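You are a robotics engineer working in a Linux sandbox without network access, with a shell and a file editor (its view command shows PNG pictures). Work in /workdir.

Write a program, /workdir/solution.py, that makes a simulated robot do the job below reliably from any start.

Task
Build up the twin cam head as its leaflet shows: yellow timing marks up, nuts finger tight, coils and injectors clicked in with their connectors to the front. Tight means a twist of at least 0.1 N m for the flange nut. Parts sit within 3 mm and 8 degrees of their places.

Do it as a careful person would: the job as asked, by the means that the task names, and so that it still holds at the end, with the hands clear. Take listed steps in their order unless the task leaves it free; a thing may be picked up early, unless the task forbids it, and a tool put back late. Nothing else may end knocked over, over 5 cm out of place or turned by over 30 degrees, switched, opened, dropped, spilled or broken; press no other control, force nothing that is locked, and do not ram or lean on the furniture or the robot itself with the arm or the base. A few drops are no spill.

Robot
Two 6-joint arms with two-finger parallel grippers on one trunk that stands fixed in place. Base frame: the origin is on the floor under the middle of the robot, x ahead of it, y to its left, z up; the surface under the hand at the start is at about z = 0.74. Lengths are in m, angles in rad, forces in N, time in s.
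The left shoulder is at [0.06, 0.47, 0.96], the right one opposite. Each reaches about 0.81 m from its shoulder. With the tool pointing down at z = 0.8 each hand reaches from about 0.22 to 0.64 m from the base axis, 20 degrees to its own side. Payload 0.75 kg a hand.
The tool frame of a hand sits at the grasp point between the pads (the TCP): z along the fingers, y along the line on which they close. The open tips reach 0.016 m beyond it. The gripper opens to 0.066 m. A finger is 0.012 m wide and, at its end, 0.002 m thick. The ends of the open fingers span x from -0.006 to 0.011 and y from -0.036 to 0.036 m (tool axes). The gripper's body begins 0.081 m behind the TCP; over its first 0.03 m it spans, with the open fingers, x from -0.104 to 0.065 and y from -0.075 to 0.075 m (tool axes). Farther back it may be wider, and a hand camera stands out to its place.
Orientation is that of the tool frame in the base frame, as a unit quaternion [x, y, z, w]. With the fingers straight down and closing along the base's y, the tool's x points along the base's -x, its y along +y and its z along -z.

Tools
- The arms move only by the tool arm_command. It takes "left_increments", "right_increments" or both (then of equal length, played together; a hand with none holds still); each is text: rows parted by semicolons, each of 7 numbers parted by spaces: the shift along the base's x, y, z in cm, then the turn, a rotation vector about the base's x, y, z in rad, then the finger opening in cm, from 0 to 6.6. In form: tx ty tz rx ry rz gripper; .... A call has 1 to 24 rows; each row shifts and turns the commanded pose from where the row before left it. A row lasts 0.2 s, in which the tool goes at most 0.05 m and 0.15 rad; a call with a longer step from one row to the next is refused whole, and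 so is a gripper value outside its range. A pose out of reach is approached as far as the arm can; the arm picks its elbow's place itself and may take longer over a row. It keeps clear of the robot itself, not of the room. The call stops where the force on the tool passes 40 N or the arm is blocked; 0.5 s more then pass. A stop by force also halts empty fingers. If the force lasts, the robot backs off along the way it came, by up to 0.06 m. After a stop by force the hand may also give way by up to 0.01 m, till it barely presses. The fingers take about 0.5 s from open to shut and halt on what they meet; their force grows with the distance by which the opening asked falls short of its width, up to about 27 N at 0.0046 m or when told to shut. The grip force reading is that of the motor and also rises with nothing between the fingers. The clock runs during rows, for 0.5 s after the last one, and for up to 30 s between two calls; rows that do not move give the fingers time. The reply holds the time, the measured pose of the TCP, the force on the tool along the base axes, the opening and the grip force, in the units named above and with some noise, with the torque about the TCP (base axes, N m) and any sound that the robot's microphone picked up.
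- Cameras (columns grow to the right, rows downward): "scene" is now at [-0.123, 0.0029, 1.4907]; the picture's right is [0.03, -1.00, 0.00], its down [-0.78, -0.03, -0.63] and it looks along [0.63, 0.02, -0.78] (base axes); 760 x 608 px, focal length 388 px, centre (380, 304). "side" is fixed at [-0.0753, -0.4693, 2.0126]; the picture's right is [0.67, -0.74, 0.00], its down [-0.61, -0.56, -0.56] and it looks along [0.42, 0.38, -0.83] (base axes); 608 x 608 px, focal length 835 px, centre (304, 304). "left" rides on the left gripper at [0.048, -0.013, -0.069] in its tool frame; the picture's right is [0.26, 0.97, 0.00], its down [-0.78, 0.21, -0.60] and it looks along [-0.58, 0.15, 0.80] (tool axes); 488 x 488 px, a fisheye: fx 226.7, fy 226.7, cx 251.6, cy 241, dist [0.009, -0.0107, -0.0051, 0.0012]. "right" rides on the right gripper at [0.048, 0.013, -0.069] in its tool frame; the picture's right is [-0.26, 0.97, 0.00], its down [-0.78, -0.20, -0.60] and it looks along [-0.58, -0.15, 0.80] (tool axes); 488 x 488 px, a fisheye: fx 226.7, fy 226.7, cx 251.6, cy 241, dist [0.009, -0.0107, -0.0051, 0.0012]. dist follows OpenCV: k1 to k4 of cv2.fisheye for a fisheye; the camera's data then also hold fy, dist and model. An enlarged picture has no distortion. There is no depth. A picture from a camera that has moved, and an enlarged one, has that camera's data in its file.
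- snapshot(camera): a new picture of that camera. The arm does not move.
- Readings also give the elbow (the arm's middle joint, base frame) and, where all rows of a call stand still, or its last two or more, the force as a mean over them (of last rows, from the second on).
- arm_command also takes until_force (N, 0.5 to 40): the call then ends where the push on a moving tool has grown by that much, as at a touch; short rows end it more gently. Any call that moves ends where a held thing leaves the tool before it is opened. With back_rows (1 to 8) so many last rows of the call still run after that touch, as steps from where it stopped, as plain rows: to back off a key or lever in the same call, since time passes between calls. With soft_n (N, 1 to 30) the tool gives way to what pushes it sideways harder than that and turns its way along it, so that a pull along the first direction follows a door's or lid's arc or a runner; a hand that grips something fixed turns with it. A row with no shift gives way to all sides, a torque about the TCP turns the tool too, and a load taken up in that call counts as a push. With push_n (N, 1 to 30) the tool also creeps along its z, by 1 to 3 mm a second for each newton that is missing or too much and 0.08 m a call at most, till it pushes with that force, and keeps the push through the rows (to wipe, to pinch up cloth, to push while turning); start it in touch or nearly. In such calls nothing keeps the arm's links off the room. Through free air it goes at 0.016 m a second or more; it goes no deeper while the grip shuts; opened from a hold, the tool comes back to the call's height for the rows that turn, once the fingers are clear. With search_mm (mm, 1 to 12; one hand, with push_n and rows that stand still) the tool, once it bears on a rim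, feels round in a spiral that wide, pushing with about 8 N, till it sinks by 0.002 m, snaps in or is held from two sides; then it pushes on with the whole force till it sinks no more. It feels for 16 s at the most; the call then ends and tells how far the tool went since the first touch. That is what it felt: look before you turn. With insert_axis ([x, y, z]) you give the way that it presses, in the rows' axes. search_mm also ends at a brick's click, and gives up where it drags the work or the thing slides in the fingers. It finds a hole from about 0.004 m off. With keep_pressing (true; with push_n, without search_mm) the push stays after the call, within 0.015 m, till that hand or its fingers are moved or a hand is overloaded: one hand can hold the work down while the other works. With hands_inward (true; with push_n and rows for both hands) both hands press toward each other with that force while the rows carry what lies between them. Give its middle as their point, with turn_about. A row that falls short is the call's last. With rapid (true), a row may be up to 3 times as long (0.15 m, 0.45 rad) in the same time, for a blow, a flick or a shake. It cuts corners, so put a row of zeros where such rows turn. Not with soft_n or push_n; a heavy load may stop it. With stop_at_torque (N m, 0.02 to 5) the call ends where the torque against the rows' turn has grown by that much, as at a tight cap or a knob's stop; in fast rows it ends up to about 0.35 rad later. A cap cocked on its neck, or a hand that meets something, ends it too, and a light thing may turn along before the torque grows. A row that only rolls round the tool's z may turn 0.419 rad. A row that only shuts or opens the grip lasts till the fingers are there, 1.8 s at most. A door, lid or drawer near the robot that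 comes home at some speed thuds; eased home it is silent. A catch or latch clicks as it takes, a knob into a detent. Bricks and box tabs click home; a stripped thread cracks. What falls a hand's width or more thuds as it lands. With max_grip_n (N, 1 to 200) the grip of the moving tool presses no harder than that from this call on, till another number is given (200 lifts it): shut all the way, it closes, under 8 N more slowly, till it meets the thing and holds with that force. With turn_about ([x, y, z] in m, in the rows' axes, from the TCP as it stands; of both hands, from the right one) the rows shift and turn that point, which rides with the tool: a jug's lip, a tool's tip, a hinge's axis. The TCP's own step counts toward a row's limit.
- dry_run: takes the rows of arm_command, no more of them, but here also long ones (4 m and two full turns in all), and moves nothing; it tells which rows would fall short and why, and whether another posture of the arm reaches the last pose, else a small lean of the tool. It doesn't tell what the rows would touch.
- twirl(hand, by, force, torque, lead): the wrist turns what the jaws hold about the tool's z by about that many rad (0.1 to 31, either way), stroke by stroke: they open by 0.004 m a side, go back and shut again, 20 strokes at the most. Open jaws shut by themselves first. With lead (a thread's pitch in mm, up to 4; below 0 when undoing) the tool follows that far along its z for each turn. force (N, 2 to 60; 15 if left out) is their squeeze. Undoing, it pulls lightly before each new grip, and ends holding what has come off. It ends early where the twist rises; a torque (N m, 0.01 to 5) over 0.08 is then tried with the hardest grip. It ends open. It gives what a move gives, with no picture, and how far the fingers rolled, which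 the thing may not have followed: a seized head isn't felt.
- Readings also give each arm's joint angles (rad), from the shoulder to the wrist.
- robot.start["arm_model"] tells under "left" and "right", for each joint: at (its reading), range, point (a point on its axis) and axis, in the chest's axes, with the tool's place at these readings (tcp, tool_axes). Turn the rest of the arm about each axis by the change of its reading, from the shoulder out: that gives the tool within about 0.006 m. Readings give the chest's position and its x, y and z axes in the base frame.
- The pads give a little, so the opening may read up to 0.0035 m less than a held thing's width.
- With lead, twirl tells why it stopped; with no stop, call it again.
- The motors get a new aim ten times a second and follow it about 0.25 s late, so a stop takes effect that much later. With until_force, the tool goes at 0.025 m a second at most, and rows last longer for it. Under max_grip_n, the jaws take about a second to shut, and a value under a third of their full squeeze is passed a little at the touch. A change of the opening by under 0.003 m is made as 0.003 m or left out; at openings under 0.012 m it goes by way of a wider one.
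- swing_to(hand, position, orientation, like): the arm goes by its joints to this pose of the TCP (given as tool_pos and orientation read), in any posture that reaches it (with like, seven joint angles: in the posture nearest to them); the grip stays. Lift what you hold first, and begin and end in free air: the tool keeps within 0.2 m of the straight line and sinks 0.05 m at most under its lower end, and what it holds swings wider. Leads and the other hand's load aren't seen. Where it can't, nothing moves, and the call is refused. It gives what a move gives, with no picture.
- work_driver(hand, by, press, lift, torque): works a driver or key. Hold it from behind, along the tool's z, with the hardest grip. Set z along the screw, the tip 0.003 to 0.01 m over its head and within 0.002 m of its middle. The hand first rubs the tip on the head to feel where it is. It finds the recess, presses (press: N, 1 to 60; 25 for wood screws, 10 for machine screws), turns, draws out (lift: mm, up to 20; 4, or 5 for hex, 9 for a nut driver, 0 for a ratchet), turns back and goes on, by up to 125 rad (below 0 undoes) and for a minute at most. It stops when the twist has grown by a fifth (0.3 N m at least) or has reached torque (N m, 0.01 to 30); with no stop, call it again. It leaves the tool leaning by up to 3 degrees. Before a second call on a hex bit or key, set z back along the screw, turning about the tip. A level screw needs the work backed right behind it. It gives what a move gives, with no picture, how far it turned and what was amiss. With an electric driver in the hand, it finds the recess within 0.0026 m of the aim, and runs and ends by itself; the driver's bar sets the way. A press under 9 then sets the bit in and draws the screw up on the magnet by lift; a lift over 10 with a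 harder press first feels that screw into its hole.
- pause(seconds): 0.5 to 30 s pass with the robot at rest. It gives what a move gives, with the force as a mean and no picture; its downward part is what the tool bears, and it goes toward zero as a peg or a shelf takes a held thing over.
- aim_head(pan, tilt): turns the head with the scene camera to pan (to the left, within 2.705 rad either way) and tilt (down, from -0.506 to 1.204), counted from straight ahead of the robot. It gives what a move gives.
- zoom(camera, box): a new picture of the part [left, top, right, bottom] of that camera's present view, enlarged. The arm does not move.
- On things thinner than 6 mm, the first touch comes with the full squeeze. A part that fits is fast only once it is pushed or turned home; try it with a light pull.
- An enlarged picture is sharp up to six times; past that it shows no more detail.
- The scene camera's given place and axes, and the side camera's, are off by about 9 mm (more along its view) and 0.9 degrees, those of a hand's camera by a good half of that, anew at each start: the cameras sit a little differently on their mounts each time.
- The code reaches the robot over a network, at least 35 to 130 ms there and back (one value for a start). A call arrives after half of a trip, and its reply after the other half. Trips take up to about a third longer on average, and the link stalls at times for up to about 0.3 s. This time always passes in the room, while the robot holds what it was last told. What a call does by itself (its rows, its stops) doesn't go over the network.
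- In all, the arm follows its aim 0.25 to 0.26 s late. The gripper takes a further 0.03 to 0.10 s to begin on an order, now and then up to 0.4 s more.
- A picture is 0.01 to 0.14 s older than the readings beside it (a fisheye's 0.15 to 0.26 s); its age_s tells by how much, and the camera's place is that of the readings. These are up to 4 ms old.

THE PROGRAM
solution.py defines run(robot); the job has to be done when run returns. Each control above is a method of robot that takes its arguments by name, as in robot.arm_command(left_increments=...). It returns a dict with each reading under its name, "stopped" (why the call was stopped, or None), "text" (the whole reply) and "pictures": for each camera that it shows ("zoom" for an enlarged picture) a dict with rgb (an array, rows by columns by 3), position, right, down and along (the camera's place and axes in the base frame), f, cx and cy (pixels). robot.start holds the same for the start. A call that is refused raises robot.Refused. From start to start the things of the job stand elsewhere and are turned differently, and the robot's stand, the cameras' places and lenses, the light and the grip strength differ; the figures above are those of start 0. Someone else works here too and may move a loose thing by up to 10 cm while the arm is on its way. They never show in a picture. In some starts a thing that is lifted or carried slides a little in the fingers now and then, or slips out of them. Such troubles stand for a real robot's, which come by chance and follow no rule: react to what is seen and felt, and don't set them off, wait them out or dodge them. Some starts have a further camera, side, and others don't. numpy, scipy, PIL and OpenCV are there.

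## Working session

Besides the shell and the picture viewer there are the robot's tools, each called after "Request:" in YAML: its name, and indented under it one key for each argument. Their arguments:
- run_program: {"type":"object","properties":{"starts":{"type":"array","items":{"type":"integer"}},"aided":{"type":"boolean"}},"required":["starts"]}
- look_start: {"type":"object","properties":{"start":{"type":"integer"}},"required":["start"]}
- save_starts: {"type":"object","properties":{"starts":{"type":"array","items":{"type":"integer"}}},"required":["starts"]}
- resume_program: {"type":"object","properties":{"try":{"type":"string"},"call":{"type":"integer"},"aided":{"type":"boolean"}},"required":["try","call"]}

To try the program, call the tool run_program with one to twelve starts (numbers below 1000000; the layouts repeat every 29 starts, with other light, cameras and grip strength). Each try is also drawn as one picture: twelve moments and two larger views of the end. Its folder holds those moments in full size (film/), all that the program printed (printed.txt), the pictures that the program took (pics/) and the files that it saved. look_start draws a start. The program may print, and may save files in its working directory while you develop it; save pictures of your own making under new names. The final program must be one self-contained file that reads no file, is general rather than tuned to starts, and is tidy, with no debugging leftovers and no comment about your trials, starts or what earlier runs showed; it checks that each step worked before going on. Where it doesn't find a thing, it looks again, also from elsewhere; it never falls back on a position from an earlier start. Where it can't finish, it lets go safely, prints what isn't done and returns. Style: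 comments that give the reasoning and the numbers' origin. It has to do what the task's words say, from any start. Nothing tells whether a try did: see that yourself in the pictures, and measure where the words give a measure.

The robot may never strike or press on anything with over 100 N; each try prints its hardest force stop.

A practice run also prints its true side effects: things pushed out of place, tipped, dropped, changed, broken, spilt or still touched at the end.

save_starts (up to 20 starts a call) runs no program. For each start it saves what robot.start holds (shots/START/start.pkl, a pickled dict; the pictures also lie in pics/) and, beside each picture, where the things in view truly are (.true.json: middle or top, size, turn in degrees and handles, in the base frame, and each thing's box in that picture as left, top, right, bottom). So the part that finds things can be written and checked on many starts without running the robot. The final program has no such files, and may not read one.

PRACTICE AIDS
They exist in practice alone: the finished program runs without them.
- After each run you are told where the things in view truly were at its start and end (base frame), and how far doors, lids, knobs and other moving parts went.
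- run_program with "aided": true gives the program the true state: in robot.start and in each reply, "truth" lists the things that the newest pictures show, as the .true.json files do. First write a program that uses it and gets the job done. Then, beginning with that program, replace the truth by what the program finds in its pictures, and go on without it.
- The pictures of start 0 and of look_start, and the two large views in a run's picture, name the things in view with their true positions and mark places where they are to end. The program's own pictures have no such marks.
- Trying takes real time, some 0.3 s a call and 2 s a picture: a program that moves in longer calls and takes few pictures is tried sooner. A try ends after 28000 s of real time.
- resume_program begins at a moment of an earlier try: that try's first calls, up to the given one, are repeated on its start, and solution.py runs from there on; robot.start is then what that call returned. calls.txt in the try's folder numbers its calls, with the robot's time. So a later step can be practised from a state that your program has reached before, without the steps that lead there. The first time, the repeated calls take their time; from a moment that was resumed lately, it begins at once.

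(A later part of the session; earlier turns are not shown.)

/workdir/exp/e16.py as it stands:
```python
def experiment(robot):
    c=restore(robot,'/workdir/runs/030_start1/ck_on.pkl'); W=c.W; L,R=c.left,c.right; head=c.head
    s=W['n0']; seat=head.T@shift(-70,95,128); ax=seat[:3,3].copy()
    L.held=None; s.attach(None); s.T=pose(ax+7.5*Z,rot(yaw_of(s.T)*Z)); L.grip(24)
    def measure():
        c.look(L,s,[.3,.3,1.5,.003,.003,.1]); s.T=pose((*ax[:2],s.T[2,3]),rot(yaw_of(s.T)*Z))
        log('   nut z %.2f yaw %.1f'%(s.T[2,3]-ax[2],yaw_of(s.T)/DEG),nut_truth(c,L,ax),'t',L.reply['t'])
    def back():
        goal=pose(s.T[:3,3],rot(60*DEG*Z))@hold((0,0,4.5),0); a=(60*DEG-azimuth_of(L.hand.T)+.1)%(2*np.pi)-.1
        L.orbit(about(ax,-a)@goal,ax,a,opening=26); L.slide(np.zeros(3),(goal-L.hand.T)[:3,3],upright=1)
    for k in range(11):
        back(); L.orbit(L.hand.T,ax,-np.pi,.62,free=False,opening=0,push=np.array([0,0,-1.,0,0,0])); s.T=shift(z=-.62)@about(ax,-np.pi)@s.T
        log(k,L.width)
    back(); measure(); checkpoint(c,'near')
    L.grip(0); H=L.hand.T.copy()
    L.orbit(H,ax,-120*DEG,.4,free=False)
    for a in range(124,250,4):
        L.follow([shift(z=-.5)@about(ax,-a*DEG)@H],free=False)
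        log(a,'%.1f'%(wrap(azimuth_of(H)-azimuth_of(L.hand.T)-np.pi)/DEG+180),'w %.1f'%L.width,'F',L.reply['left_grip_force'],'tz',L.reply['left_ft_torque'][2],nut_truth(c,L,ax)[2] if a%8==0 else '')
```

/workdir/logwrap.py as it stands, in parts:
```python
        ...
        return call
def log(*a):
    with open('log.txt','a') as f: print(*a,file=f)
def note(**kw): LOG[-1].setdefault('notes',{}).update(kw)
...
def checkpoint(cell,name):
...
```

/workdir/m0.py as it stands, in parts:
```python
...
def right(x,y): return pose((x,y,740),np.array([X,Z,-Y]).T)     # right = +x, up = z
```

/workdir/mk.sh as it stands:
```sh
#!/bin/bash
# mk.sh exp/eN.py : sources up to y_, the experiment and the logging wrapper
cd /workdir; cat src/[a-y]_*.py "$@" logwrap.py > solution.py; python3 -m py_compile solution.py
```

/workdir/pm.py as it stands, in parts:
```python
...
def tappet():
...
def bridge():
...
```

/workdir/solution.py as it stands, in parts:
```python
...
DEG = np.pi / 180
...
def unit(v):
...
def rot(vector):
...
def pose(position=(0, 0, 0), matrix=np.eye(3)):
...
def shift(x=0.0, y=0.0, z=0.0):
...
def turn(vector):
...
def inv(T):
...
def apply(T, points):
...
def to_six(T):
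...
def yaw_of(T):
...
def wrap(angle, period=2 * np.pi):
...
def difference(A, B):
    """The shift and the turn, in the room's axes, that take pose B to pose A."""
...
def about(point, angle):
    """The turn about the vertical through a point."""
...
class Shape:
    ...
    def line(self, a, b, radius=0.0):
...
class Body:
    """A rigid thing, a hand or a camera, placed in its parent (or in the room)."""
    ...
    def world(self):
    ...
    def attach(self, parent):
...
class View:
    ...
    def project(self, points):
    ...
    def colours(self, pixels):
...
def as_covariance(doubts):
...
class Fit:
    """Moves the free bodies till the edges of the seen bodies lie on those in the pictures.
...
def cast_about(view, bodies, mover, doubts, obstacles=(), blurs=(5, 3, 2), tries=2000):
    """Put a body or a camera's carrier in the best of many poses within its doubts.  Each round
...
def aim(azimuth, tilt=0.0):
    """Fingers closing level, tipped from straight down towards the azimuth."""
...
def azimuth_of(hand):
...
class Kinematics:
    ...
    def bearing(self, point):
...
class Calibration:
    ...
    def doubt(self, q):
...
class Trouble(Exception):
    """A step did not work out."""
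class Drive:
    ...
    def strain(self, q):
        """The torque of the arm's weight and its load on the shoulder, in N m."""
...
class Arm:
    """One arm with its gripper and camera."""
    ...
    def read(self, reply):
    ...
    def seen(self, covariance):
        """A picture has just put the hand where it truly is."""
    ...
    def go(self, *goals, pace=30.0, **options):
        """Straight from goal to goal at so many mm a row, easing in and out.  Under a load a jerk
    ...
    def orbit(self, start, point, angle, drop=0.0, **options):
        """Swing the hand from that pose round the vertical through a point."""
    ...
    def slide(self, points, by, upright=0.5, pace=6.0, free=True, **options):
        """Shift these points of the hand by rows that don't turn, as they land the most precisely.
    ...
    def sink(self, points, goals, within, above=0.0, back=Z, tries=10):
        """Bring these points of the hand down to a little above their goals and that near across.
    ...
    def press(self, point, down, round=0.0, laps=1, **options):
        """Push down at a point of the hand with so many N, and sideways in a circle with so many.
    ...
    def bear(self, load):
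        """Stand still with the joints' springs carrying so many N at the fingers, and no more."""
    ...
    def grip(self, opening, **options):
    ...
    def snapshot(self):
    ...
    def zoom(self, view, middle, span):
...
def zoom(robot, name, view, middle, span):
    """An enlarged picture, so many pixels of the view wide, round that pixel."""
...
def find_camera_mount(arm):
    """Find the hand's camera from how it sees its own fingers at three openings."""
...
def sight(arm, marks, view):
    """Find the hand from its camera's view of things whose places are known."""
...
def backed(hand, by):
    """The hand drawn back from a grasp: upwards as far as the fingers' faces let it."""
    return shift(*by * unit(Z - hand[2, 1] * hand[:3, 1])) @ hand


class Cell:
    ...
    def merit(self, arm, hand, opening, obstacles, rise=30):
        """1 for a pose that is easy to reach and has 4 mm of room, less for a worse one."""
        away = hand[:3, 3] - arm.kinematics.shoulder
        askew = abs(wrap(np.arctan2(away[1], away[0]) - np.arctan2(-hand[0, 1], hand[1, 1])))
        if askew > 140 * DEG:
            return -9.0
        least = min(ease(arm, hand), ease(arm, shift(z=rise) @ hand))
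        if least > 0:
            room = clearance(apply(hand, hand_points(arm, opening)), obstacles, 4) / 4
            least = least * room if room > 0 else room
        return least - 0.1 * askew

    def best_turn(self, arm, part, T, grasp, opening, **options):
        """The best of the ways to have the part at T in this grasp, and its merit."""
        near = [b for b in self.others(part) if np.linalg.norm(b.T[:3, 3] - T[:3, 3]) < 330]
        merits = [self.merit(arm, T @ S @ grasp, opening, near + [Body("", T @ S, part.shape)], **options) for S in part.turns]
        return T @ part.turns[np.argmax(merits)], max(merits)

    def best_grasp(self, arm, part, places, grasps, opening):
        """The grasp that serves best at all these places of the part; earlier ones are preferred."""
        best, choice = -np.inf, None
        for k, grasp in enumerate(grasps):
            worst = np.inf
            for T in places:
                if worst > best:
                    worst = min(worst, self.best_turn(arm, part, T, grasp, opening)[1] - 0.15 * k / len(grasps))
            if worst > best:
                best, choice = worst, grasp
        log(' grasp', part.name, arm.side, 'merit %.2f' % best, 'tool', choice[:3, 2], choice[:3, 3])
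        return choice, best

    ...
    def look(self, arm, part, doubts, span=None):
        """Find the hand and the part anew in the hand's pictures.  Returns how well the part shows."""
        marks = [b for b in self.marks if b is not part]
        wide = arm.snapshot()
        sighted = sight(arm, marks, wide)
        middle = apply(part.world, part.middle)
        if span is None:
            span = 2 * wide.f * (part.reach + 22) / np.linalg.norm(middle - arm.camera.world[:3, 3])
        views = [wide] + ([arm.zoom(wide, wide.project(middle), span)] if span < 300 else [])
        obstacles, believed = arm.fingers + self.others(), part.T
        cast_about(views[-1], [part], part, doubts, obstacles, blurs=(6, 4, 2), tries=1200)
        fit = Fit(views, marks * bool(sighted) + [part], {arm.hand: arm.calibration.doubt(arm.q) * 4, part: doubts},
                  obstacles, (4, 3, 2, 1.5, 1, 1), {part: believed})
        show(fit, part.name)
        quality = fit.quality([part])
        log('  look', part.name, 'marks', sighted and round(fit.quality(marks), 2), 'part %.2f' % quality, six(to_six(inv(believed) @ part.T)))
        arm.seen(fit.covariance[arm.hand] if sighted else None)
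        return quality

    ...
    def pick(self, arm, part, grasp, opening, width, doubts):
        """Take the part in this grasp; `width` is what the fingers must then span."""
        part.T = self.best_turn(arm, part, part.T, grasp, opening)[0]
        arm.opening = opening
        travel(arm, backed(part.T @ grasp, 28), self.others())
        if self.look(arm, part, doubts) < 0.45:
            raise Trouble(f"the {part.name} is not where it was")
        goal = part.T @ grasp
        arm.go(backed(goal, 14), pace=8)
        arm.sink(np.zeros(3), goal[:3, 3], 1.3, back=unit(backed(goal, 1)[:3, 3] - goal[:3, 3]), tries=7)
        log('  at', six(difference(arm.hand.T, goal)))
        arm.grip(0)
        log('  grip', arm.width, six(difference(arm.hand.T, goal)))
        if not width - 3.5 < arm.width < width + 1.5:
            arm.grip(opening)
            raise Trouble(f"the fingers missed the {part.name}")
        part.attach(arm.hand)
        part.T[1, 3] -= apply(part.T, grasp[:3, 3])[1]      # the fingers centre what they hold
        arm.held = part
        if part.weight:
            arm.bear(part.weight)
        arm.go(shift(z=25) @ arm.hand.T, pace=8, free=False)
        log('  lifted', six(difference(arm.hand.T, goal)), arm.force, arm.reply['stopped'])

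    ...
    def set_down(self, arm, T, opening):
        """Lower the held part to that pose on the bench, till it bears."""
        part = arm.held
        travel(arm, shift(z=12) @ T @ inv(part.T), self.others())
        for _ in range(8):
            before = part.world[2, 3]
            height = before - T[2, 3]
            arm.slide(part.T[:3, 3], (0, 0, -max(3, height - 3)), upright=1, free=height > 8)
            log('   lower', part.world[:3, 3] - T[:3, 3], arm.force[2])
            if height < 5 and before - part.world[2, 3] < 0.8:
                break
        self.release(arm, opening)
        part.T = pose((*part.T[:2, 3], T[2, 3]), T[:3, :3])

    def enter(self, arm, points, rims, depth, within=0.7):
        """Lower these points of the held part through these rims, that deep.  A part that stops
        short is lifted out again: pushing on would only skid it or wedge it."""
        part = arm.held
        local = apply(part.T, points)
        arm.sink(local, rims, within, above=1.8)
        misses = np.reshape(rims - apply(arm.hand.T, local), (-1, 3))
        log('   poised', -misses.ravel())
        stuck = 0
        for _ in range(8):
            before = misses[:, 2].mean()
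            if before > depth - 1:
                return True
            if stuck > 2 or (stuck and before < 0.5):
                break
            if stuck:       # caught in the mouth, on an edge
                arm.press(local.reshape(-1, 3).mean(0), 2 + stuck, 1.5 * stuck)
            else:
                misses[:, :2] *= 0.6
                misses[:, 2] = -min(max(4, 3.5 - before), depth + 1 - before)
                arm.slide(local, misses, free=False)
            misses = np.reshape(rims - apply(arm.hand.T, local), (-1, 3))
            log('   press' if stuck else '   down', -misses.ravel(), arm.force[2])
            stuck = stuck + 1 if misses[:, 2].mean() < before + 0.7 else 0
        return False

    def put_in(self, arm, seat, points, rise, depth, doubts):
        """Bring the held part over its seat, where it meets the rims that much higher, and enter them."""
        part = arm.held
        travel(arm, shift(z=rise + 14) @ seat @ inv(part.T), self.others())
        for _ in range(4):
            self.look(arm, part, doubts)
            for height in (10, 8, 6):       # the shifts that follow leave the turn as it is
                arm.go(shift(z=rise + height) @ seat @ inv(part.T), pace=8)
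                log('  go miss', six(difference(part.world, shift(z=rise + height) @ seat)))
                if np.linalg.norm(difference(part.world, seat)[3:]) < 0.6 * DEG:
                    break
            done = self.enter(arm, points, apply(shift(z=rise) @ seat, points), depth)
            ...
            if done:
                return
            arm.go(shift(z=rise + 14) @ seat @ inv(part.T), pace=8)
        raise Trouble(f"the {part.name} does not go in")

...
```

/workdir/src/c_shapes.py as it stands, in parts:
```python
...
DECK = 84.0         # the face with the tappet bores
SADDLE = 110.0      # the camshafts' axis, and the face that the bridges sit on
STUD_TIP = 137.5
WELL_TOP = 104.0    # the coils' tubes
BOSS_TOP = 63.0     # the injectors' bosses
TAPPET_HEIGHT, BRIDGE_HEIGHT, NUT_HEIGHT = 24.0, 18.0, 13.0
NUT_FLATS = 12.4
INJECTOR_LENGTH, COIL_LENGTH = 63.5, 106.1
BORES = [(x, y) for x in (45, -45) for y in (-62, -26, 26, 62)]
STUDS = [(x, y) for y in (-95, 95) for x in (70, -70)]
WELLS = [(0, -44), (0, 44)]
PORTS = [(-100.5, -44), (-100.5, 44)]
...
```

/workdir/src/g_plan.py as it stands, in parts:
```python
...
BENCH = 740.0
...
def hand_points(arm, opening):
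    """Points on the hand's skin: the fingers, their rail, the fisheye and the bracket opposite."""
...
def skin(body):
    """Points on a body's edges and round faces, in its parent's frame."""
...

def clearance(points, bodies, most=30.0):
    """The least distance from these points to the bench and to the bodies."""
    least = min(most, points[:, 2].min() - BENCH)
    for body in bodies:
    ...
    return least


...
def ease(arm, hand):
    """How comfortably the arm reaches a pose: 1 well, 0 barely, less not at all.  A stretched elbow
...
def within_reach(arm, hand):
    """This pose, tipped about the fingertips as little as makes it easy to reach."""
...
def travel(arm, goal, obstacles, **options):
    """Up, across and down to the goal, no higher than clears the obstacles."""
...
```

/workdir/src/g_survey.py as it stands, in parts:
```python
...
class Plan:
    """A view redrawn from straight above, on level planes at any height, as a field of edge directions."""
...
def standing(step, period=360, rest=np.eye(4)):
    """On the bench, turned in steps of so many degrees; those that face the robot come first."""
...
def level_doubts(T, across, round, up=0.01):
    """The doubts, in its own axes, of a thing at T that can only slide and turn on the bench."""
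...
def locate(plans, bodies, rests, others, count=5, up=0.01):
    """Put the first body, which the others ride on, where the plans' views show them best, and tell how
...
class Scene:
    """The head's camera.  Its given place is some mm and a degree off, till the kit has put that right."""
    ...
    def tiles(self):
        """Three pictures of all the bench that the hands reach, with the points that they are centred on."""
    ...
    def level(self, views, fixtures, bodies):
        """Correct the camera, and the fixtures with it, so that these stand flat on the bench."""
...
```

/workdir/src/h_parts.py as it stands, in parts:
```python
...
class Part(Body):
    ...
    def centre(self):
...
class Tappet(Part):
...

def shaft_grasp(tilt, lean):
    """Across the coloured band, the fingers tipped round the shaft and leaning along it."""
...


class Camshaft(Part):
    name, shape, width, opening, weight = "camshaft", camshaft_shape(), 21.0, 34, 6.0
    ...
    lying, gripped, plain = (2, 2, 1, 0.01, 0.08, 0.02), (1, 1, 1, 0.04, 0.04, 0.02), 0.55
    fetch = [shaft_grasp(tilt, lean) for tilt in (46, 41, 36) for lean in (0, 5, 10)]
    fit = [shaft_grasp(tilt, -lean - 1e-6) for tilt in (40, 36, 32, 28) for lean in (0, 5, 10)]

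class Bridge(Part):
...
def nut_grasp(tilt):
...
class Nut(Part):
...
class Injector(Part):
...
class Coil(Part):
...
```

```bash
cd /workdir && python3 - <<'E'
p='/workdir/src/h_parts.py'; s=open(p).read()
a=s.index("def shaft_grasp"); b=s.index("class Camshaft")
s=s[:a]+'''def shaft_grasp(tilt, lean, way):
    """Across the coloured band, the fingers tipped round the shaft and leaning that way along it."""
    along = unit((np.tan(tilt * DEG), way * np.tan(lean * DEG), -1))
    closing = way * unit(np.cross(Y, along))
    return pose((0, 2, 0), np.c_[np.cross(closing, along), closing, along]) @ shift(z=7)


'''+s[b:]
s=s.replace("shaft_grasp(tilt, lean) for","shaft_grasp(tilt, lean, 1) for").replace("shaft_grasp(tilt, -lean - 1e-6) for","shaft_grasp(tilt, lean, -1) for")
open(p,'w').write(s)
E
cat > src/i_cell.py <<'E'


# ---------------------------------------------------------------- handling

def backed(hand, by):
    """The hand drawn back from a grasp: upwards as far as the fingers' faces let it."""
    return shift(*by * unit(Z - hand[2, 1] * hand[:3, 1])) @ hand


class Cell:
    """The two arms, the scene camera and all that is known to stand on the bench."""

    def __init__(self, robot):
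        self.robot = robot
        self.left, self.right = Arm(robot, "left"), Arm(robot, "right")
        self.scene = None
        self.things = []        # everything that a hand must keep clear of
        self.marks = []         # those of them whose places are sure enough to steer by

    def others(self, *parts):
        return [b for b in self.things if b not in parts and b.parent is None]

    def mark(self, part, sure):
        self.marks = [b for b in self.marks if b is not part] + [part] * sure

    def park(self, *arms):
        """To the side, where the arm hides nothing of the kit and is out of the other's way."""
        for arm in arms:
            side = 1 if arm is self.left else -1
            goal = pose((280, side * 440, 930), aim(-side * 10 * DEG))
            if np.linalg.norm(difference(goal, arm.hand.T)[:3]) > 40:
                travel(arm, goal, self.others())

    # -- choosing poses

    def merit(self, arm, hand, opening, obstacles, rise=30):
        """1 for a pose that is easy to reach and has 4 mm of room, less for a worse one."""
        askew = abs(wrap(arm.kinematics.bearing(hand[:3, 3]) - azimuth_of(hand)))
        if askew > 140 * DEG:
            return -9.0
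        least = min(ease(arm, hand), ease(arm, shift(z=rise) @ hand))
        if least > 0:
            room = clearance(apply(hand, hand_points(arm, opening)), obstacles, 4) / 4
            least = least * room if room > 0 else room
        return least - 0.1 * askew

    def best_turn(self, arm, part, T, grasp):
        """The best of the ways to have the part at T in this grasp, and its merit."""
        near = [b for b in self.others(part) if np.linalg.norm(b.T[:3, 3] - T[:3, 3]) < 330]
        merits = [self.merit(arm, T @ S @ grasp, part.opening - 3, near + [Body("", T @ S, part.shape)]) for S in part.turns]
        return T @ part.turns[np.argmax(merits)], max(merits)

    def best_grasp(self, arm, part, places, grasps):
        """The grasp that serves best at all these places of the part; earlier ones are preferred."""
        best, choice = -np.inf, None
        for k, grasp in enumerate(grasps):
            worst = np.inf
            for T in places:
                if worst > best:
                    worst = min(worst, self.best_turn(arm, part, T, grasp)[1] - 0.15 * k / len(grasps))
            if worst > best:
                best, choice = worst, grasp
        log(' grasp', part.name, arm.side, 'merit %.2f' % best, 'tool', choice[:3, 2], choice[:3, 3])
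        return choice, best

    def free_spot(self, part):
        """A pose on the bench for handing the part over: about equally near both shoulders, with room round it."""
        spots = sorted(itertools.product(range(270, 411, 20), range(-80, 81, 20)), key=lambda p: np.hypot(p[0] - 330, p[1]))
        poses = [shift(*p, BENCH) @ turn(part.stage_yaw * Z) @ part.rest for p in spots]
        points, others = skin(Body("", np.eye(4), part.shape)), self.others(part)
        return max(poses, key=lambda T: clearance(apply(T, points), others, 45, bench=False))

    # -- looking

    def look(self, arm, part, doubts):
        """Find the hand and the part anew in the hand's pictures.  Returns how well the part shows."""
        marks = [b for b in self.marks if b is not part]
        wide = arm.snapshot()
        sighted = sight(arm, marks, wide)
        span = 2 * wide.f * (part.reach + 22) / np.linalg.norm(part.centre - arm.camera.world[:3, 3])
        views = [wide] + ([arm.zoom(wide, wide.project(part.centre), span)] if span < 300 else [])
        obstacles, believed, hand = arm.fingers + self.others(), part.T, arm.hand.T
        unsure = 0 if sighted or part is arm.held else 2.5
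        cast_about(views[-1], [part], part, np.hypot(doubts, [unsure] * 3 + [0] * 3), obstacles, blurs=(6, 4, 2), tries=1200)
        fit = Fit(views, marks * bool(sighted) + [part], {arm.hand: arm.calibration.doubt(arm.q) * 4, part: doubts},
                  obstacles, (4, 3, 2, 1.5, 1, 1), {part: believed})
        show(fit, part.name)
        quality = fit.quality([part], views[-1])
        log('  look', part.name, 'marks', sighted and round(fit.quality(marks), 2), 'part %.2f %.2f' % (quality, fit.quality([part])), six(to_six(inv(believed) @ part.T)), 'hand', six(difference(arm.hand.T, hand)))
        if quality < 0.35:
            part.T = believed
            arm.hand.T = arm.hand.T if sighted else hand
        arm.seen(fit.covariance[arm.hand] if sighted else None)
        return quality

    def spot(self, part):
        """Check with the scene camera that the part is about where it was, and make its place exact."""
        view, believed, others = self.scene.view(part.centre, part.reach + 60), part.T, self.others(part)
        doubts = level_doubts(part.T, 3, max(part.lying[5], 0.02) * (part.lying[5] > 0.001), 0.3)
        doubts += as_covariance((0, 0, 0, *part.lying[3:5], 0))
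        cast_about(view, [part], part, doubts, others, blurs=(6, 3, 2), tries=1500)
        fit = Fit([view], [part], {part: doubts}, others, (4, 2.5, 1.5, 1, 1), {part: believed})
        show(fit, 'spot_' + part.name)
        log('  spot', part.name, '%.2f' % fit.quality(), six(difference(part.T, believed)))
        if fit.quality() < part.plain:
            part.T = believed
        return fit.quality() >= part.plain

    def find(self, part):
        """Look for a part that is not where it was: near there, then all over the bench."""
        self.park(self.left, self.right)
        if self.spot(part):
            return
        last, step = part.centre, min(3.0, part.reach / 9)
        rests = standing(min(15, 200 / part.reach), 360 / len(part.turns), part.rest)
        for views in (lambda: [(self.scene.view(last, 150 + part.reach), last)], self.scene.tiles):
            if locate([Plan(view, middle, 330, step) for view, middle in views()], [part], rests, self.others(part)) > part.plain:
                log('  FOUND', part.name, six(to_six(part.T)))
                return
        part.T = shift(*last - part.centre) @ part.T
        raise Trouble(f"the {part.name} is nowhere to be seen")

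    # -- picking and placing

    def pick(self, arm, part, grasp):
        """Take the part in this grasp and lift it clear."""
        part.T = self.best_turn(arm, part, part.T, grasp)[0]
        self.mark(part, False)
        arm.opening = part.opening
        travel(arm, backed(part.T @ grasp, 28), self.others())
        if self.look(arm, part, part.lying) < 0.4:
            raise Trouble(f"the {part.name} is not where it was")
        goal = part.T @ grasp
        arm.go(backed(goal, 14), pace=8)
        arm.sink(np.zeros(3), goal[:3, 3], 1.3, back=unit(backed(goal, 1)[:3, 3] - goal[:3, 3]), tries=7)
        log('  at', six(difference(arm.hand.T, goal)))
        arm.grip(0)
        log('  grip %.1f' % arm.width, six(difference(arm.hand.T, goal)), arm.reply[arm.side + '_grip_force'])
        if not part.width - 3.5 < arm.width < part.width + 1.5:     # the pads give up to 3.5 mm
            self.let_go(arm, part.opening)
            raise Trouble(f"the fingers missed the {part.name}")
        part.attach(arm.hand)
        part.T[1, 3] -= apply(part.T, grasp[:3, 3])[1]      # the fingers centre what they hold
        arm.held = part
        if part.weight:
            arm.bear(part.weight)
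        arm.go(shift(z=25) @ arm.hand.T, pace=8, free=False)
        log('  lifted', six(difference(arm.hand.T, goal)), arm.force, 't', arm.reply['t'], 'call', self.robot.n)

    def let_go(self, arm, opening):
        """Open the fingers and draw them back."""
        part, arm.held = arm.held, None
        if part:
            if part.weight:
                arm.bear(0)
            part.attach(None)
        arm.grip(opening)
        arm.go(within_reach(arm, backed(arm.hand.T, 28)), pace=10)

    def set_down(self, arm, T):
        """Lower the held part to that pose on the bench, till it bears."""
        part = arm.held
        travel(arm, shift(z=14) @ T @ inv(part.T), self.others())
        self.look(arm, part, part.gripped)
        arm.go(shift(z=10) @ T @ inv(part.T), pace=8)
        for _ in range(8):
            before = part.world[2, 3]
            height = before - T[2, 3]
            arm.slide(part.T[:3, 3], (0, 0, -max(3, height - 3)), upright=1, free=height > 8)
            log('   lower', six(difference(part.world, T)), arm.force[2])
            if height < 5 and before - part.world[2, 3] < 0.8:
                break
        self.let_go(arm, part.opening)
        part.T = pose((*part.T[:2, 3], T[2, 3]), T[:3, :3])

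    def hand_over(self, part):
        """Have the right hand put the part where the left one can take it."""
        arm, spot = self.right, self.free_spot(part)
        self.park(self.left)
        grasp, merit = self.best_grasp(arm, part, [part.T, spot], part.fetch)
        if merit < -0.3:
            raise Trouble(f"no hand can get at the {part.name}")
        self.pick(arm, part, grasp)
        if part.weight > 3:     # the shoulder can lift that much only nearer to itself
            arm.go(shift(x=min(0, 480 - part.centre[0]), z=10) @ arm.hand.T, pace=10)
        self.set_down(arm, self.best_turn(arm, part, spot, grasp)[0])
        self.park(arm)

    def take(self, part, places, grasps):
        """Get the part into the left hand, in a grasp that will also do at those places."""
        for handed in (False, True):
            grasp, merit = self.best_grasp(self.left, part, [part.T], grasps)
            if handed or merit > 0.6:
                break
            self.hand_over(part)
            self.find(part)
        self.pick(self.left, part, self.best_grasp(self.left, part, [*places, part.T], grasps)[0])

    def enter(self, arm, points, rims, depth, within):
        """Lower these points of the held part through these rims, that deep.  A part that stops
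        short is lifted out again: pushing on would only skid it or wedge it."""
        part = arm.held
        local = apply(part.T, points)
        arm.sink(local, rims, within, above=1.8)
        misses = np.reshape(rims - apply(arm.hand.T, local), (-1, 3))
        log('   poised', -misses.ravel())
        stuck = 0
        for _ in range(9):
            before = misses[:, 2].mean()
            if before > depth:
                return True
            if stuck > 2 or (stuck and before < 0.5):
                break
            if stuck:       # caught in the mouth, on an edge
                arm.press(local.reshape(-1, 3).mean(0), 2 + stuck, 1.5 * stuck)
            else:
                misses[:, :2] *= 0.6
                misses[:, 2] = -min(max(4, 3.5 - before), max(depth + 2 - before, 3))
                arm.slide(local, misses, free=False)
            misses = np.reshape(rims - apply(arm.hand.T, local), (-1, 3))
            log('   press' if stuck else '   down', -misses.ravel(), arm.force[2])
            stuck = stuck + 1 if misses[:, 2].mean() < before + 0.7 else 0
        return misses[:, 2].mean() > depth

    def put_in(self, arm, mouth, points, depth, doubts, within=0.7):
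        """Bring the held part to the pose where these points of it meet their rims, and on by that depth."""
        part = arm.held
        travel(arm, shift(z=14) @ mouth @ inv(part.T), self.others())
        for _ in range(4):
            self.look(arm, part, doubts)
            for height in (10, 8, 6):       # the shifts that follow leave the turn as it is
                arm.go(shift(z=height) @ mouth @ inv(part.T), pace=8)
                log('  go miss', six(difference(part.world, shift(z=height) @ mouth)))
                if np.linalg.norm(difference(part.world, mouth)[3:]) < 0.6 * DEG:
                    break
            done = self.enter(arm, points, apply(mouth, points), depth, within)
            log('  ENTER', done, six(difference(part.world, mouth)), 'call', self.robot.n)
            if done:
                return
            arm.go(shift(z=14) @ mouth @ inv(part.T), pace=8)
        raise Trouble(f"the {part.name} does not go in")

    def check_seated(self, arm, part, seat, doubts):
        """Look that the part lies in its seat; from then on it serves as a mark."""
        part.T = seat
        quality = self.look(arm, part, doubts)
        miss = difference(part.T, seat)
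        log('  SEATED?', part.name, '%.2f' % quality, six(miss))
        if quality < 0.4 or np.linalg.norm(miss[:3]) > 2.5 or np.linalg.norm(miss[3:]) > 6 * DEG:
            raise Trouble(f"the {part.name} is not in its seat")
        part.T = seat
        self.mark(part, True)
E
cat > src/j_job.py <<'E'


# ---------------------------------------------------------------- the job

class Job(Cell):
    """The leaflet's steps.  The head is within the left arm's reach only, so the right one fetches."""

    def survey(self):
        """Find the kit with the scene camera; if something is missing, look again from another angle."""
        self.park(self.left, self.right)
        for pan, tilt in ((0, 0.85), (0.15, 0.75), (-0.15, 0.95)):
            self.scene = Scene(self.robot, pan, tilt)
            try:
                return self.find_kit(self.scene.tiles())
            except Trouble as trouble:
                log(trouble)
                missing = trouble
        raise missing

    def find_kit(self, tiles):
        views, self.things = [view for view, _ in tiles], []
        self.head, tray, stand, cradle = fixtures = [
            Body(name, np.eye(4), shape()) for name, shape in
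            (("head", head_shape), ("tray", tray_shape), ("stand", stand_shape), ("cradle", cradle_shape))]
        self.tappets = [Tappet(shift(x, y, 2.8), tray) for x in (28, -28) for y in (-78, -26, 26, 78)]
        self.injectors = [Injector(shift(0, y, 66.4), stand) for y in (82, 36)]
        self.coils = [Coil(shift(0, y, 109.2), stand) for y in (-18, -78)]
        self.camshafts = [Camshaft(shift(x, 0, 33.4), cradle) for x in (-32, 32)]
        stock = self.tappets + self.injectors + self.coils + self.camshafts
        for k, fixture in enumerate(fixtures):
            bodies = [fixture] + [part for part in stock if part.parent is fixture]
            plans = [Plan(view, middle, 360, 2) for view, middle in tiles]
            if not any(locate(plans, bodies, rests, self.things, 3, up=3 if k else 8) > 0.62
                       for rests in np.array_split(standing(3), 15)):
                raise Trouble(f"the {fixture.name} is nowhere to be seen")
            self.things += bodies
            q = self.scene.level(views, fixtures[:k + 1], self.things)
            log('level', fixture.name, '%.2f' % q, six(to_six(fixture.T)))
        for part in stock:
            part.attach(None)
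        Fit(views, stock, {part: part.lying for part in stock}, self.things, (3, 2, 1.5, 1))
        self.marks = list(self.things)
        self.bridges, self.nuts = [Bridge(), Bridge()], [Nut() for _ in STUDS]
        for parts, step, yaws in ((self.bridges, 3, standing(3, 180)), (self.nuts, 1.2, standing(15, 60))):
            plans = [Plan(view, middle, 330, step) for view, middle in tiles]
            for part in parts:
                if locate(plans, [part], yaws, self.things) < part.plain:
                    raise Trouble(f"a {part.name} is nowhere to be seen")
                log('found', part.name, six(to_six(shift(595, 125, 740) @ inv(self.head.T) @ part.T)))
                self.things.append(part)
        for shaft in self.camshafts:
            red, _, blue = views[1].colours(views[1].project(shaft.centre[None] * 0 + shaft.T[:3, 3] + 8 * Z))[0]
            shaft.side = 1 if red > blue else -1       # blue goes to the inlet's side, red to the exhaust's
            log('band', red, blue)

    def calibrate(self):
        """Teach each arm where its hand truly is, from its camera's views of the kit."""
        head = self.head.T[:3, 3]
        sights = {self.left: ((-145, 205, 190, -20, 15), (-65, 95, 190, -30, 35), (5, 25, 190, -45, 45)),
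                  self.right: ((-175, -375, 190, 20, 20), (-75, -225, 190, 45, 35), (-55, -375, 160, 15, 25))}
        for arm, poses in sights.items():
            if find_camera_mount(arm).quality() < 0.7:
                raise Trouble(f"the {arm.side} camera does not show the fingers")
            arm.opening, good = 36, 0
            for *offset, azimuth, tilt in poses * 2:
                arm.go(pose(head + offset, aim(azimuth * DEG, tilt * DEG)))
                before = arm.hand.T
                fit = sight(arm, self.marks, arm.snapshot())
                log('sight', fit and round(fit.quality(), 2), six(difference(arm.hand.T, before)))
                if fit:
                    arm.seen(fit.covariance[arm.hand])
                    good += 1
                if good == 3:
                    break
            else:
                raise Trouble(f"the {arm.side} camera does not show the kit")
            self.park(arm)

    # -- the steps

    def fit_tappet(self, tappet, bore):
        """It is let go when 8 mm deep, and slides down the rest of its 13 mm."""
        arm, seat = self.left, self.head.T @ shift(*bore, DECK - 13)
        self.take(tappet, [shift(z=3) @ seat], tappet.fit)
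        seat = shift(z=-3) @ self.best_turn(arm, tappet, shift(z=3) @ seat, inv(tappet.T))[0]
        self.put_in(arm, shift(z=13) @ seat, np.zeros(3), 8, tappet.gripped)
        self.let_go(arm, 35)
        arm.go(within_reach(arm, shift(z=20) @ arm.hand.T), pace=10)
        self.check_seated(arm, tappet, seat, (0.3, 0.3, 4, 0.01, 0.01, 0.001))

    def fit_camshaft(self, shaft, side):
        """Its flat tail meets its slot 14.5 mm above the saddles, with 2 mm of play, and the thrust
        collars have as much between the bearing walls."""
        arm, seat = self.left, self.head.T @ shift(45 * side, 0, SADDLE)
        ends = np.array([(0, -115, 0), (0, 95, 0)])

        def lower(height, **options):
            arm.go(shift(z=height) @ seat @ inv(shaft.T), pace=4, **options)
            log('   lower', height, six(difference(shaft.world, seat)), arm.force, 'load %.1f strain %.1f' % (arm.drive.load, arm.drive.strain(arm.q)))
            return apply(shaft.world, ends) - apply(seat, ends)

        self.take(shaft, [seat], shaft.fit)
        travel(arm, shift(z=42) @ seat @ inv(shaft.T), self.others())
        for _ in range(3):
            self.look(arm, shaft, shaft.gripped)
            lower(32)
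            for height in (25, 22, 19, 20, 19):
                if np.abs(lower(height)[:, :2]).max() < 1.2 and height < 25:
                    break
            if lower(8, free=False)[:, 2].max() < 12.5 and lower(-1, free=False)[:, 2].max() < 4:
                self.let_go(arm, 33)
                return self.check_seated(arm, shaft, seat, (1, 1, 2, 0.01, 0.05, 0.01))
            lower(30, free=False)
        raise Trouble("the camshaft does not go in")

    def fit_bridge(self, bridge, y):
        arm, seat = self.left, self.head.T @ shift(0, y, SADDLE)
        self.take(bridge, [seat], bridge.fit)
        seat, rise = self.best_turn(arm, bridge, seat, inv(bridge.T))[0], STUD_TIP - SADDLE
        self.put_in(arm, shift(z=rise) @ seat, np.array([(-70, 0, 0), (70, 0, 0)]), rise - 2, bridge.gripped)
        self.let_go(arm, 28)
        self.check_seated(arm, bridge, seat, (1, 1, 2, 0.01, 0.02, 0.01))

    def plan_strokes(self, nut, seat):
        """The fingers' tilt, and the longest swing round the stud that the arm then manages with ease.
        Closing fingers turn a nut on by the 15 degrees that bring its flats in line, so a swing of 45
        degrees takes it from flat to flat."""
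        arm, plans = self.left, []
        near = [b for b in self.others(nut) if np.linalg.norm(b.T[:3, 3] - seat[:3, 3]) < 200]
        for swing, tilt in itertools.product((45, 105, 165), range(0, 59, 2)):
            hands = [shift(z=z) @ seat @ turn(a * swing * DEG * Z) @ nut_grasp(tilt) for a, z in ((-0.5, 0), (0, 8), (0.5, 8))]
            least = min(ease(arm, T) for T in hands)
            if least > 0:
                room = min(clearance(apply(T, hand_points(arm, 28)), near, 3) for T in hands)
                plans.append((min(least, 0.7) + swing / 400 * (least > 0.45) - (room < 1.5) - tilt / 2000, tilt, swing * DEG))
        if not plans:
            raise Trouble("a stud is out of reach")
        log(' strokes', max(plans)[:2], max(plans)[2] / DEG)
        return max(plans)[1:]

    def fit_nut(self, nut, stud):
        arm, foot = self.left, apply(self.head.T, (*stud, SADDLE + BRIDGE_HEIGHT))
        seat = pose(foot, rot(arm.kinematics.bearing(foot) * Z))
        tilt, swing = self.plan_strokes(nut, seat)
        self.take(nut, [], [nut_grasp(np.clip(tilt, 15, 52))])
        # The nut's chamfer takes the stud's tip 2 mm deep, before the threads meet.
        self.put_in(arm, shift(z=STUD_TIP - SADDLE - BRIDGE_HEIGHT) @ seat, np.zeros(3), 1.0, nut.gripped, within=0.6)
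        arm.slide(nut.T[:3, 3], (0, 0, -2), free=False)
        self.look(arm, nut, nut.gripped)
        log('  ON?', six(difference(nut.world, seat)))
        self.run_down(nut, seat, nut_grasp(tilt), swing)
        self.let_go(arm, 28)
        self.mark(nut, False)

    def run_down(self, nut, seat, grasp, swing):
        """Turn the nut, stroke by stroke, till it is down and the fingers slip round its corners.  That
        takes about 0.2 N m, and forces them apart by up to 2 mm."""
        arm, foot, middle = self.left, seat[:3, 3], yaw_of(seat)
        flats, arm.held = arm.width, None
        nut.attach(None)
        height, unseen, slips, bias = 7.5, 0.0, 0, np.zeros(3)
        yaw = yaw_of(nut.T)
        for _ in range(70):
            angle = wrap(azimuth_of(arm.hand.T) - middle) + swing / 2
            arm.orbit(arm.hand.T, foot, -angle, PITCH * angle / (2 * np.pi), free=False, opening=0, push=np.r_[-Z, 0, 0, 0])
            slips = slips + 1 if arm.width > flats + 0.7 else 0
            drop = PITCH * (angle + 15 * DEG) / (2 * np.pi) * (slips == 0)
            height, unseen, yaw = max(height - drop, 0), unseen + drop, azimuth_of(arm.hand.T)
            log('  stroke %.0f w %.1f h %.1f' % (angle / DEG, arm.width, height), 't', arm.reply['t'], end=' ')
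            if height < 1.3:
                swing = 45 * DEG
            goal = shift(z=height) @ seat @ turn(swing / 2 * Z) @ grasp
            back = wrap(middle - azimuth_of(arm.hand.T)) + swing / 2
            arm.orbit(shift(*bias) @ about(foot, -back) @ goal, foot, back, opening=28)
            bias -= 0.5 * (arm.hand.T - goal)[:3, 3]
            log('back', (arm.hand.T - goal)[:3, 3])
            if unseen > PITCH or slips:
                nut.T, unseen = pose(foot + height * Z, rot(yaw * Z)), 0.0
                if self.look(arm, nut, (0.3, 0.3, 1, 0.003, 0.003, 0.2)) < 0.35:
                    raise Trouble("the nut is not on its stud")
                height = max(nut.T[2, 3] - foot[2] - 0.5, 0)        # in pictures it looks 0.5 mm higher than it is
                log('   height %.2f' % height, nut_truth(self, arm, foot))
                goal = shift(z=height) @ seat @ turn(swing / 2 * Z) @ grasp
                if slips >= 2 and height < 1.2:
                    log('  TIGHT')
                    return
            for _ in range(3):
                if np.linalg.norm((goal - arm.hand.T)[:3, 3]) > 1.8:
                    arm.slide(np.zeros(3), (goal - arm.hand.T)[:3, 3], upright=1)
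        raise Trouble("the nut does not get tight")

    def click_in(self, part, rim):
        """Push an injector or a coil down its bore, harder and harder, till it is heard to snap in."""
        arm, mouth = self.left, self.head.T @ shift(*rim) @ shift(z=part.length)
        seat, tip = shift(z=-part.depth) @ mouth, -part.length * Z
        self.take(part, [mouth, seat], part.fit)
        # Its dark tip shows well against the bench, but not against the bore.
        travel(arm, shift(-105, 155, 67 + part.length) @ self.head.T @ inv(part.T), self.others())
        self.look(arm, part, part.gripped)
        self.put_in(arm, mouth, tip, min(part.depth - 4, 19), (0.3, 0.1, 0.3, 0.002, 0.002, 0.005), within=0.5)
        for short in (14, 3, -1):
            if part.world[2, 3] > seat[2, 3] + short + 1:
                arm.go(shift(z=short) @ seat @ inv(part.T), pace=6, free=False)
                log('   deeper', six(difference(part.world, seat)), arm.force)
        if part.world[2, 3] > seat[2, 3] + 5:
            raise Trouble(f"the {part.name} jams in its bore")
        point = apply(part.T, -40 * Z)
        for force in (10, 16, 22, 26, 30, 33, 36, 39, 42):
            done = arm.press(point, force)
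            log('   press', force, six(difference(part.world, seat)), arm.force, arm.reply.get('heard'))
            if arm.reply.get("heard") or not done:
                break
        heard = arm.reply.get("heard")
        arm.press(point, 2)
        self.let_go(arm, part.opening - 2)
        self.check_seated(arm, part, seat, (0.5, 0.5, 3, 0.01, 0.01, 0.05))
        if not heard:
            raise Trouble(f"the {part.name} did not click")

    # -- the whole

    def steps(self):
        shafts = sorted(self.camshafts, key=lambda shaft: shaft.centre[0])      # the far one is hauled over the near one's place
        return ([(self.fit_tappet, *pair) for pair in zip(self.tappets, BORES)]
                + [(self.fit_camshaft, shaft, shaft.side) for shaft in shafts]
                + [(self.fit_bridge, *pair) for pair in zip(sorted(self.bridges, key=lambda b: b.centre[0]), (-95, 95))]
                + [(self.fit_nut, *pair) for pair in zip(sorted(self.nuts, key=lambda b: b.centre[0]), STUDS)]
                + [(self.click_in, part, (*port, BOSS_TOP)) for part, port in zip(self.injectors, PORTS)]
                + [(self.click_in, part, (*well, WELL_TOP)) for part, well in zip(self.coils, WELLS)])

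    def do(self, step, part, place):
        for attempt in range(4):
            log('=====', step.__name__, place, 'attempt', attempt, 't', max(self.left.reply['t'], self.right.reply['t']), 'call', self.robot.n)
            try:
                if attempt or part not in self.marks:
                    self.find(part)
                return step(part, place)
            except Trouble as trouble:
                log('TROUBLE', trouble)
                print('trouble:', step.__name__, place, trouble, 'call', self.robot.n)
                for arm in (self.left, self.right):
                    if arm.held:
                        arm.go(shift(z=20) @ arm.hand.T, pace=8, free=False)
                        self.set_down(arm, self.best_turn(arm, arm.held, self.free_spot(arm.held), inv(arm.held.T))[0])
        raise Trouble(f"the {part.name} could not be fitted")
E
python3 - <<'E'
p='/workdir/src/g_plan.py'; s=open(p).read()
s=s.replace('''def clearance(points, bodies, most=30.0):
    """The least distance from these points to the bench and to the bodies."""
    least = min(most, points[:, 2].min() - BENCH)''','''def clearance(points, bodies, most=30.0, bench=True):
    """The least distance from these points to the bodies and the bench."""
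    least = min(most, points[:, 2].min() - BENCH) if bench else most''')
open(p,'w').write(s)
p='/workdir/src/c_shapes.py'; s=open(p).read()
s=s.replace("NUT_FLATS = 12.4\n","NUT_FLATS, PITCH = 12.4, 1.25\n"); open(p,'w').write(s)
p='/workdir/logwrap.py'; s=open(p).read()
s=s.replace("def log(*a):\n    with open('log.txt','a') as f: print(*a,file=f)","def log(*a,**k):\n    with open('log.txt','a') as f: print(*a,file=f,**k)"); open(p,'w').write(s)
E
cat > exp/base.py <<'E'


def draw(view,fit,scale=1.5):
    im=cv2.resize(view.rgb,None,fx=scale,fy=scale,interpolation=cv2.INTER_CUBIC)
    for e in fit.edges:
        if e.view is not view: continue
        for p,a,o,s in zip(e.pixels,e.along,e.offset,e.strength):
            c=(0,255,0) if abs(o)<1 and s>0.15 else (255,0,255)
            p1=((p+0.5-a*1.2)*scale-0.5)*16; p2=((p+0.5+a*1.2)*scale-0.5)*16
            cv2.line(im,tuple(np.round(p1).astype(int)),tuple(np.round(p2).astype(int)),c,1,cv2.LINE_AA,4)
    return im
NSHOW=[0]
def show(fit,tag):
    vs=list(dict.fromkeys(e.view for e in fit.edges)); NSHOW[0]+=1; log('  [v%03d]'%NSHOW[0],end='')
    if vs: cv2.imwrite('v%03d_%s.jpg'%(NSHOW[0],tag),np.hstack([draw(v,fit,732/v.rgb.shape[0])[:730] for v in vs])[...,::-1])
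def six(d): return np.r_[d[:3],d[3:]/DEG].round(2)
def nut_truth(c,arm,at):
    if 'truth' not in c.robot.start: return ''
    at=apply(shift(595,125,740)@inv(c.head.T),at)
    tr=[t for t in c.robot.snapshot(camera=arm.side).get('truth',[]) if 'flange nut' in t['name']]
    if not tr: return None
    t=min(tr,key=lambda t:np.linalg.norm(np.array(t['centre'])*1000-at)); return np.array(t['centre'])*1000-at,t['tilt'],t['yaw']
def film(c,tag,at,reach=120):
    v=c.scene.view(at,reach); NSHOW[0]+=1; cv2.imwrite('v%03d_%s.jpg'%(NSHOW[0],tag),v.rgb[...,::-1])
def whole(c,first=0,last=99,skip=()):
    for k,s in enumerate(c.steps()):
        if first<=k<=last and k not in skip:
            c.do(*s); checkpoint(c,'s%02d'%k)
    c.park(c.left,c.right); film(c,'end',c.head.T[:3,3]+100*Z,170); print('ALL DONE')
E
cat > exp/full.py <<'E'
def experiment(robot):
    c=Job(robot); c.survey(); c.calibrate(); checkpoint(c,'cal'); whole(c)
E
sed -i "s/^    print('== checkpoint'.*$//" logwrap.py
./mk.sh exp/base.py exp/full.py && python3 -c "
import solution"; df -h /workdir | tail -1; du -sh runs
```

```text
/dev/vda        252G  2.6G   79G   4% /
1.1G	runs
```

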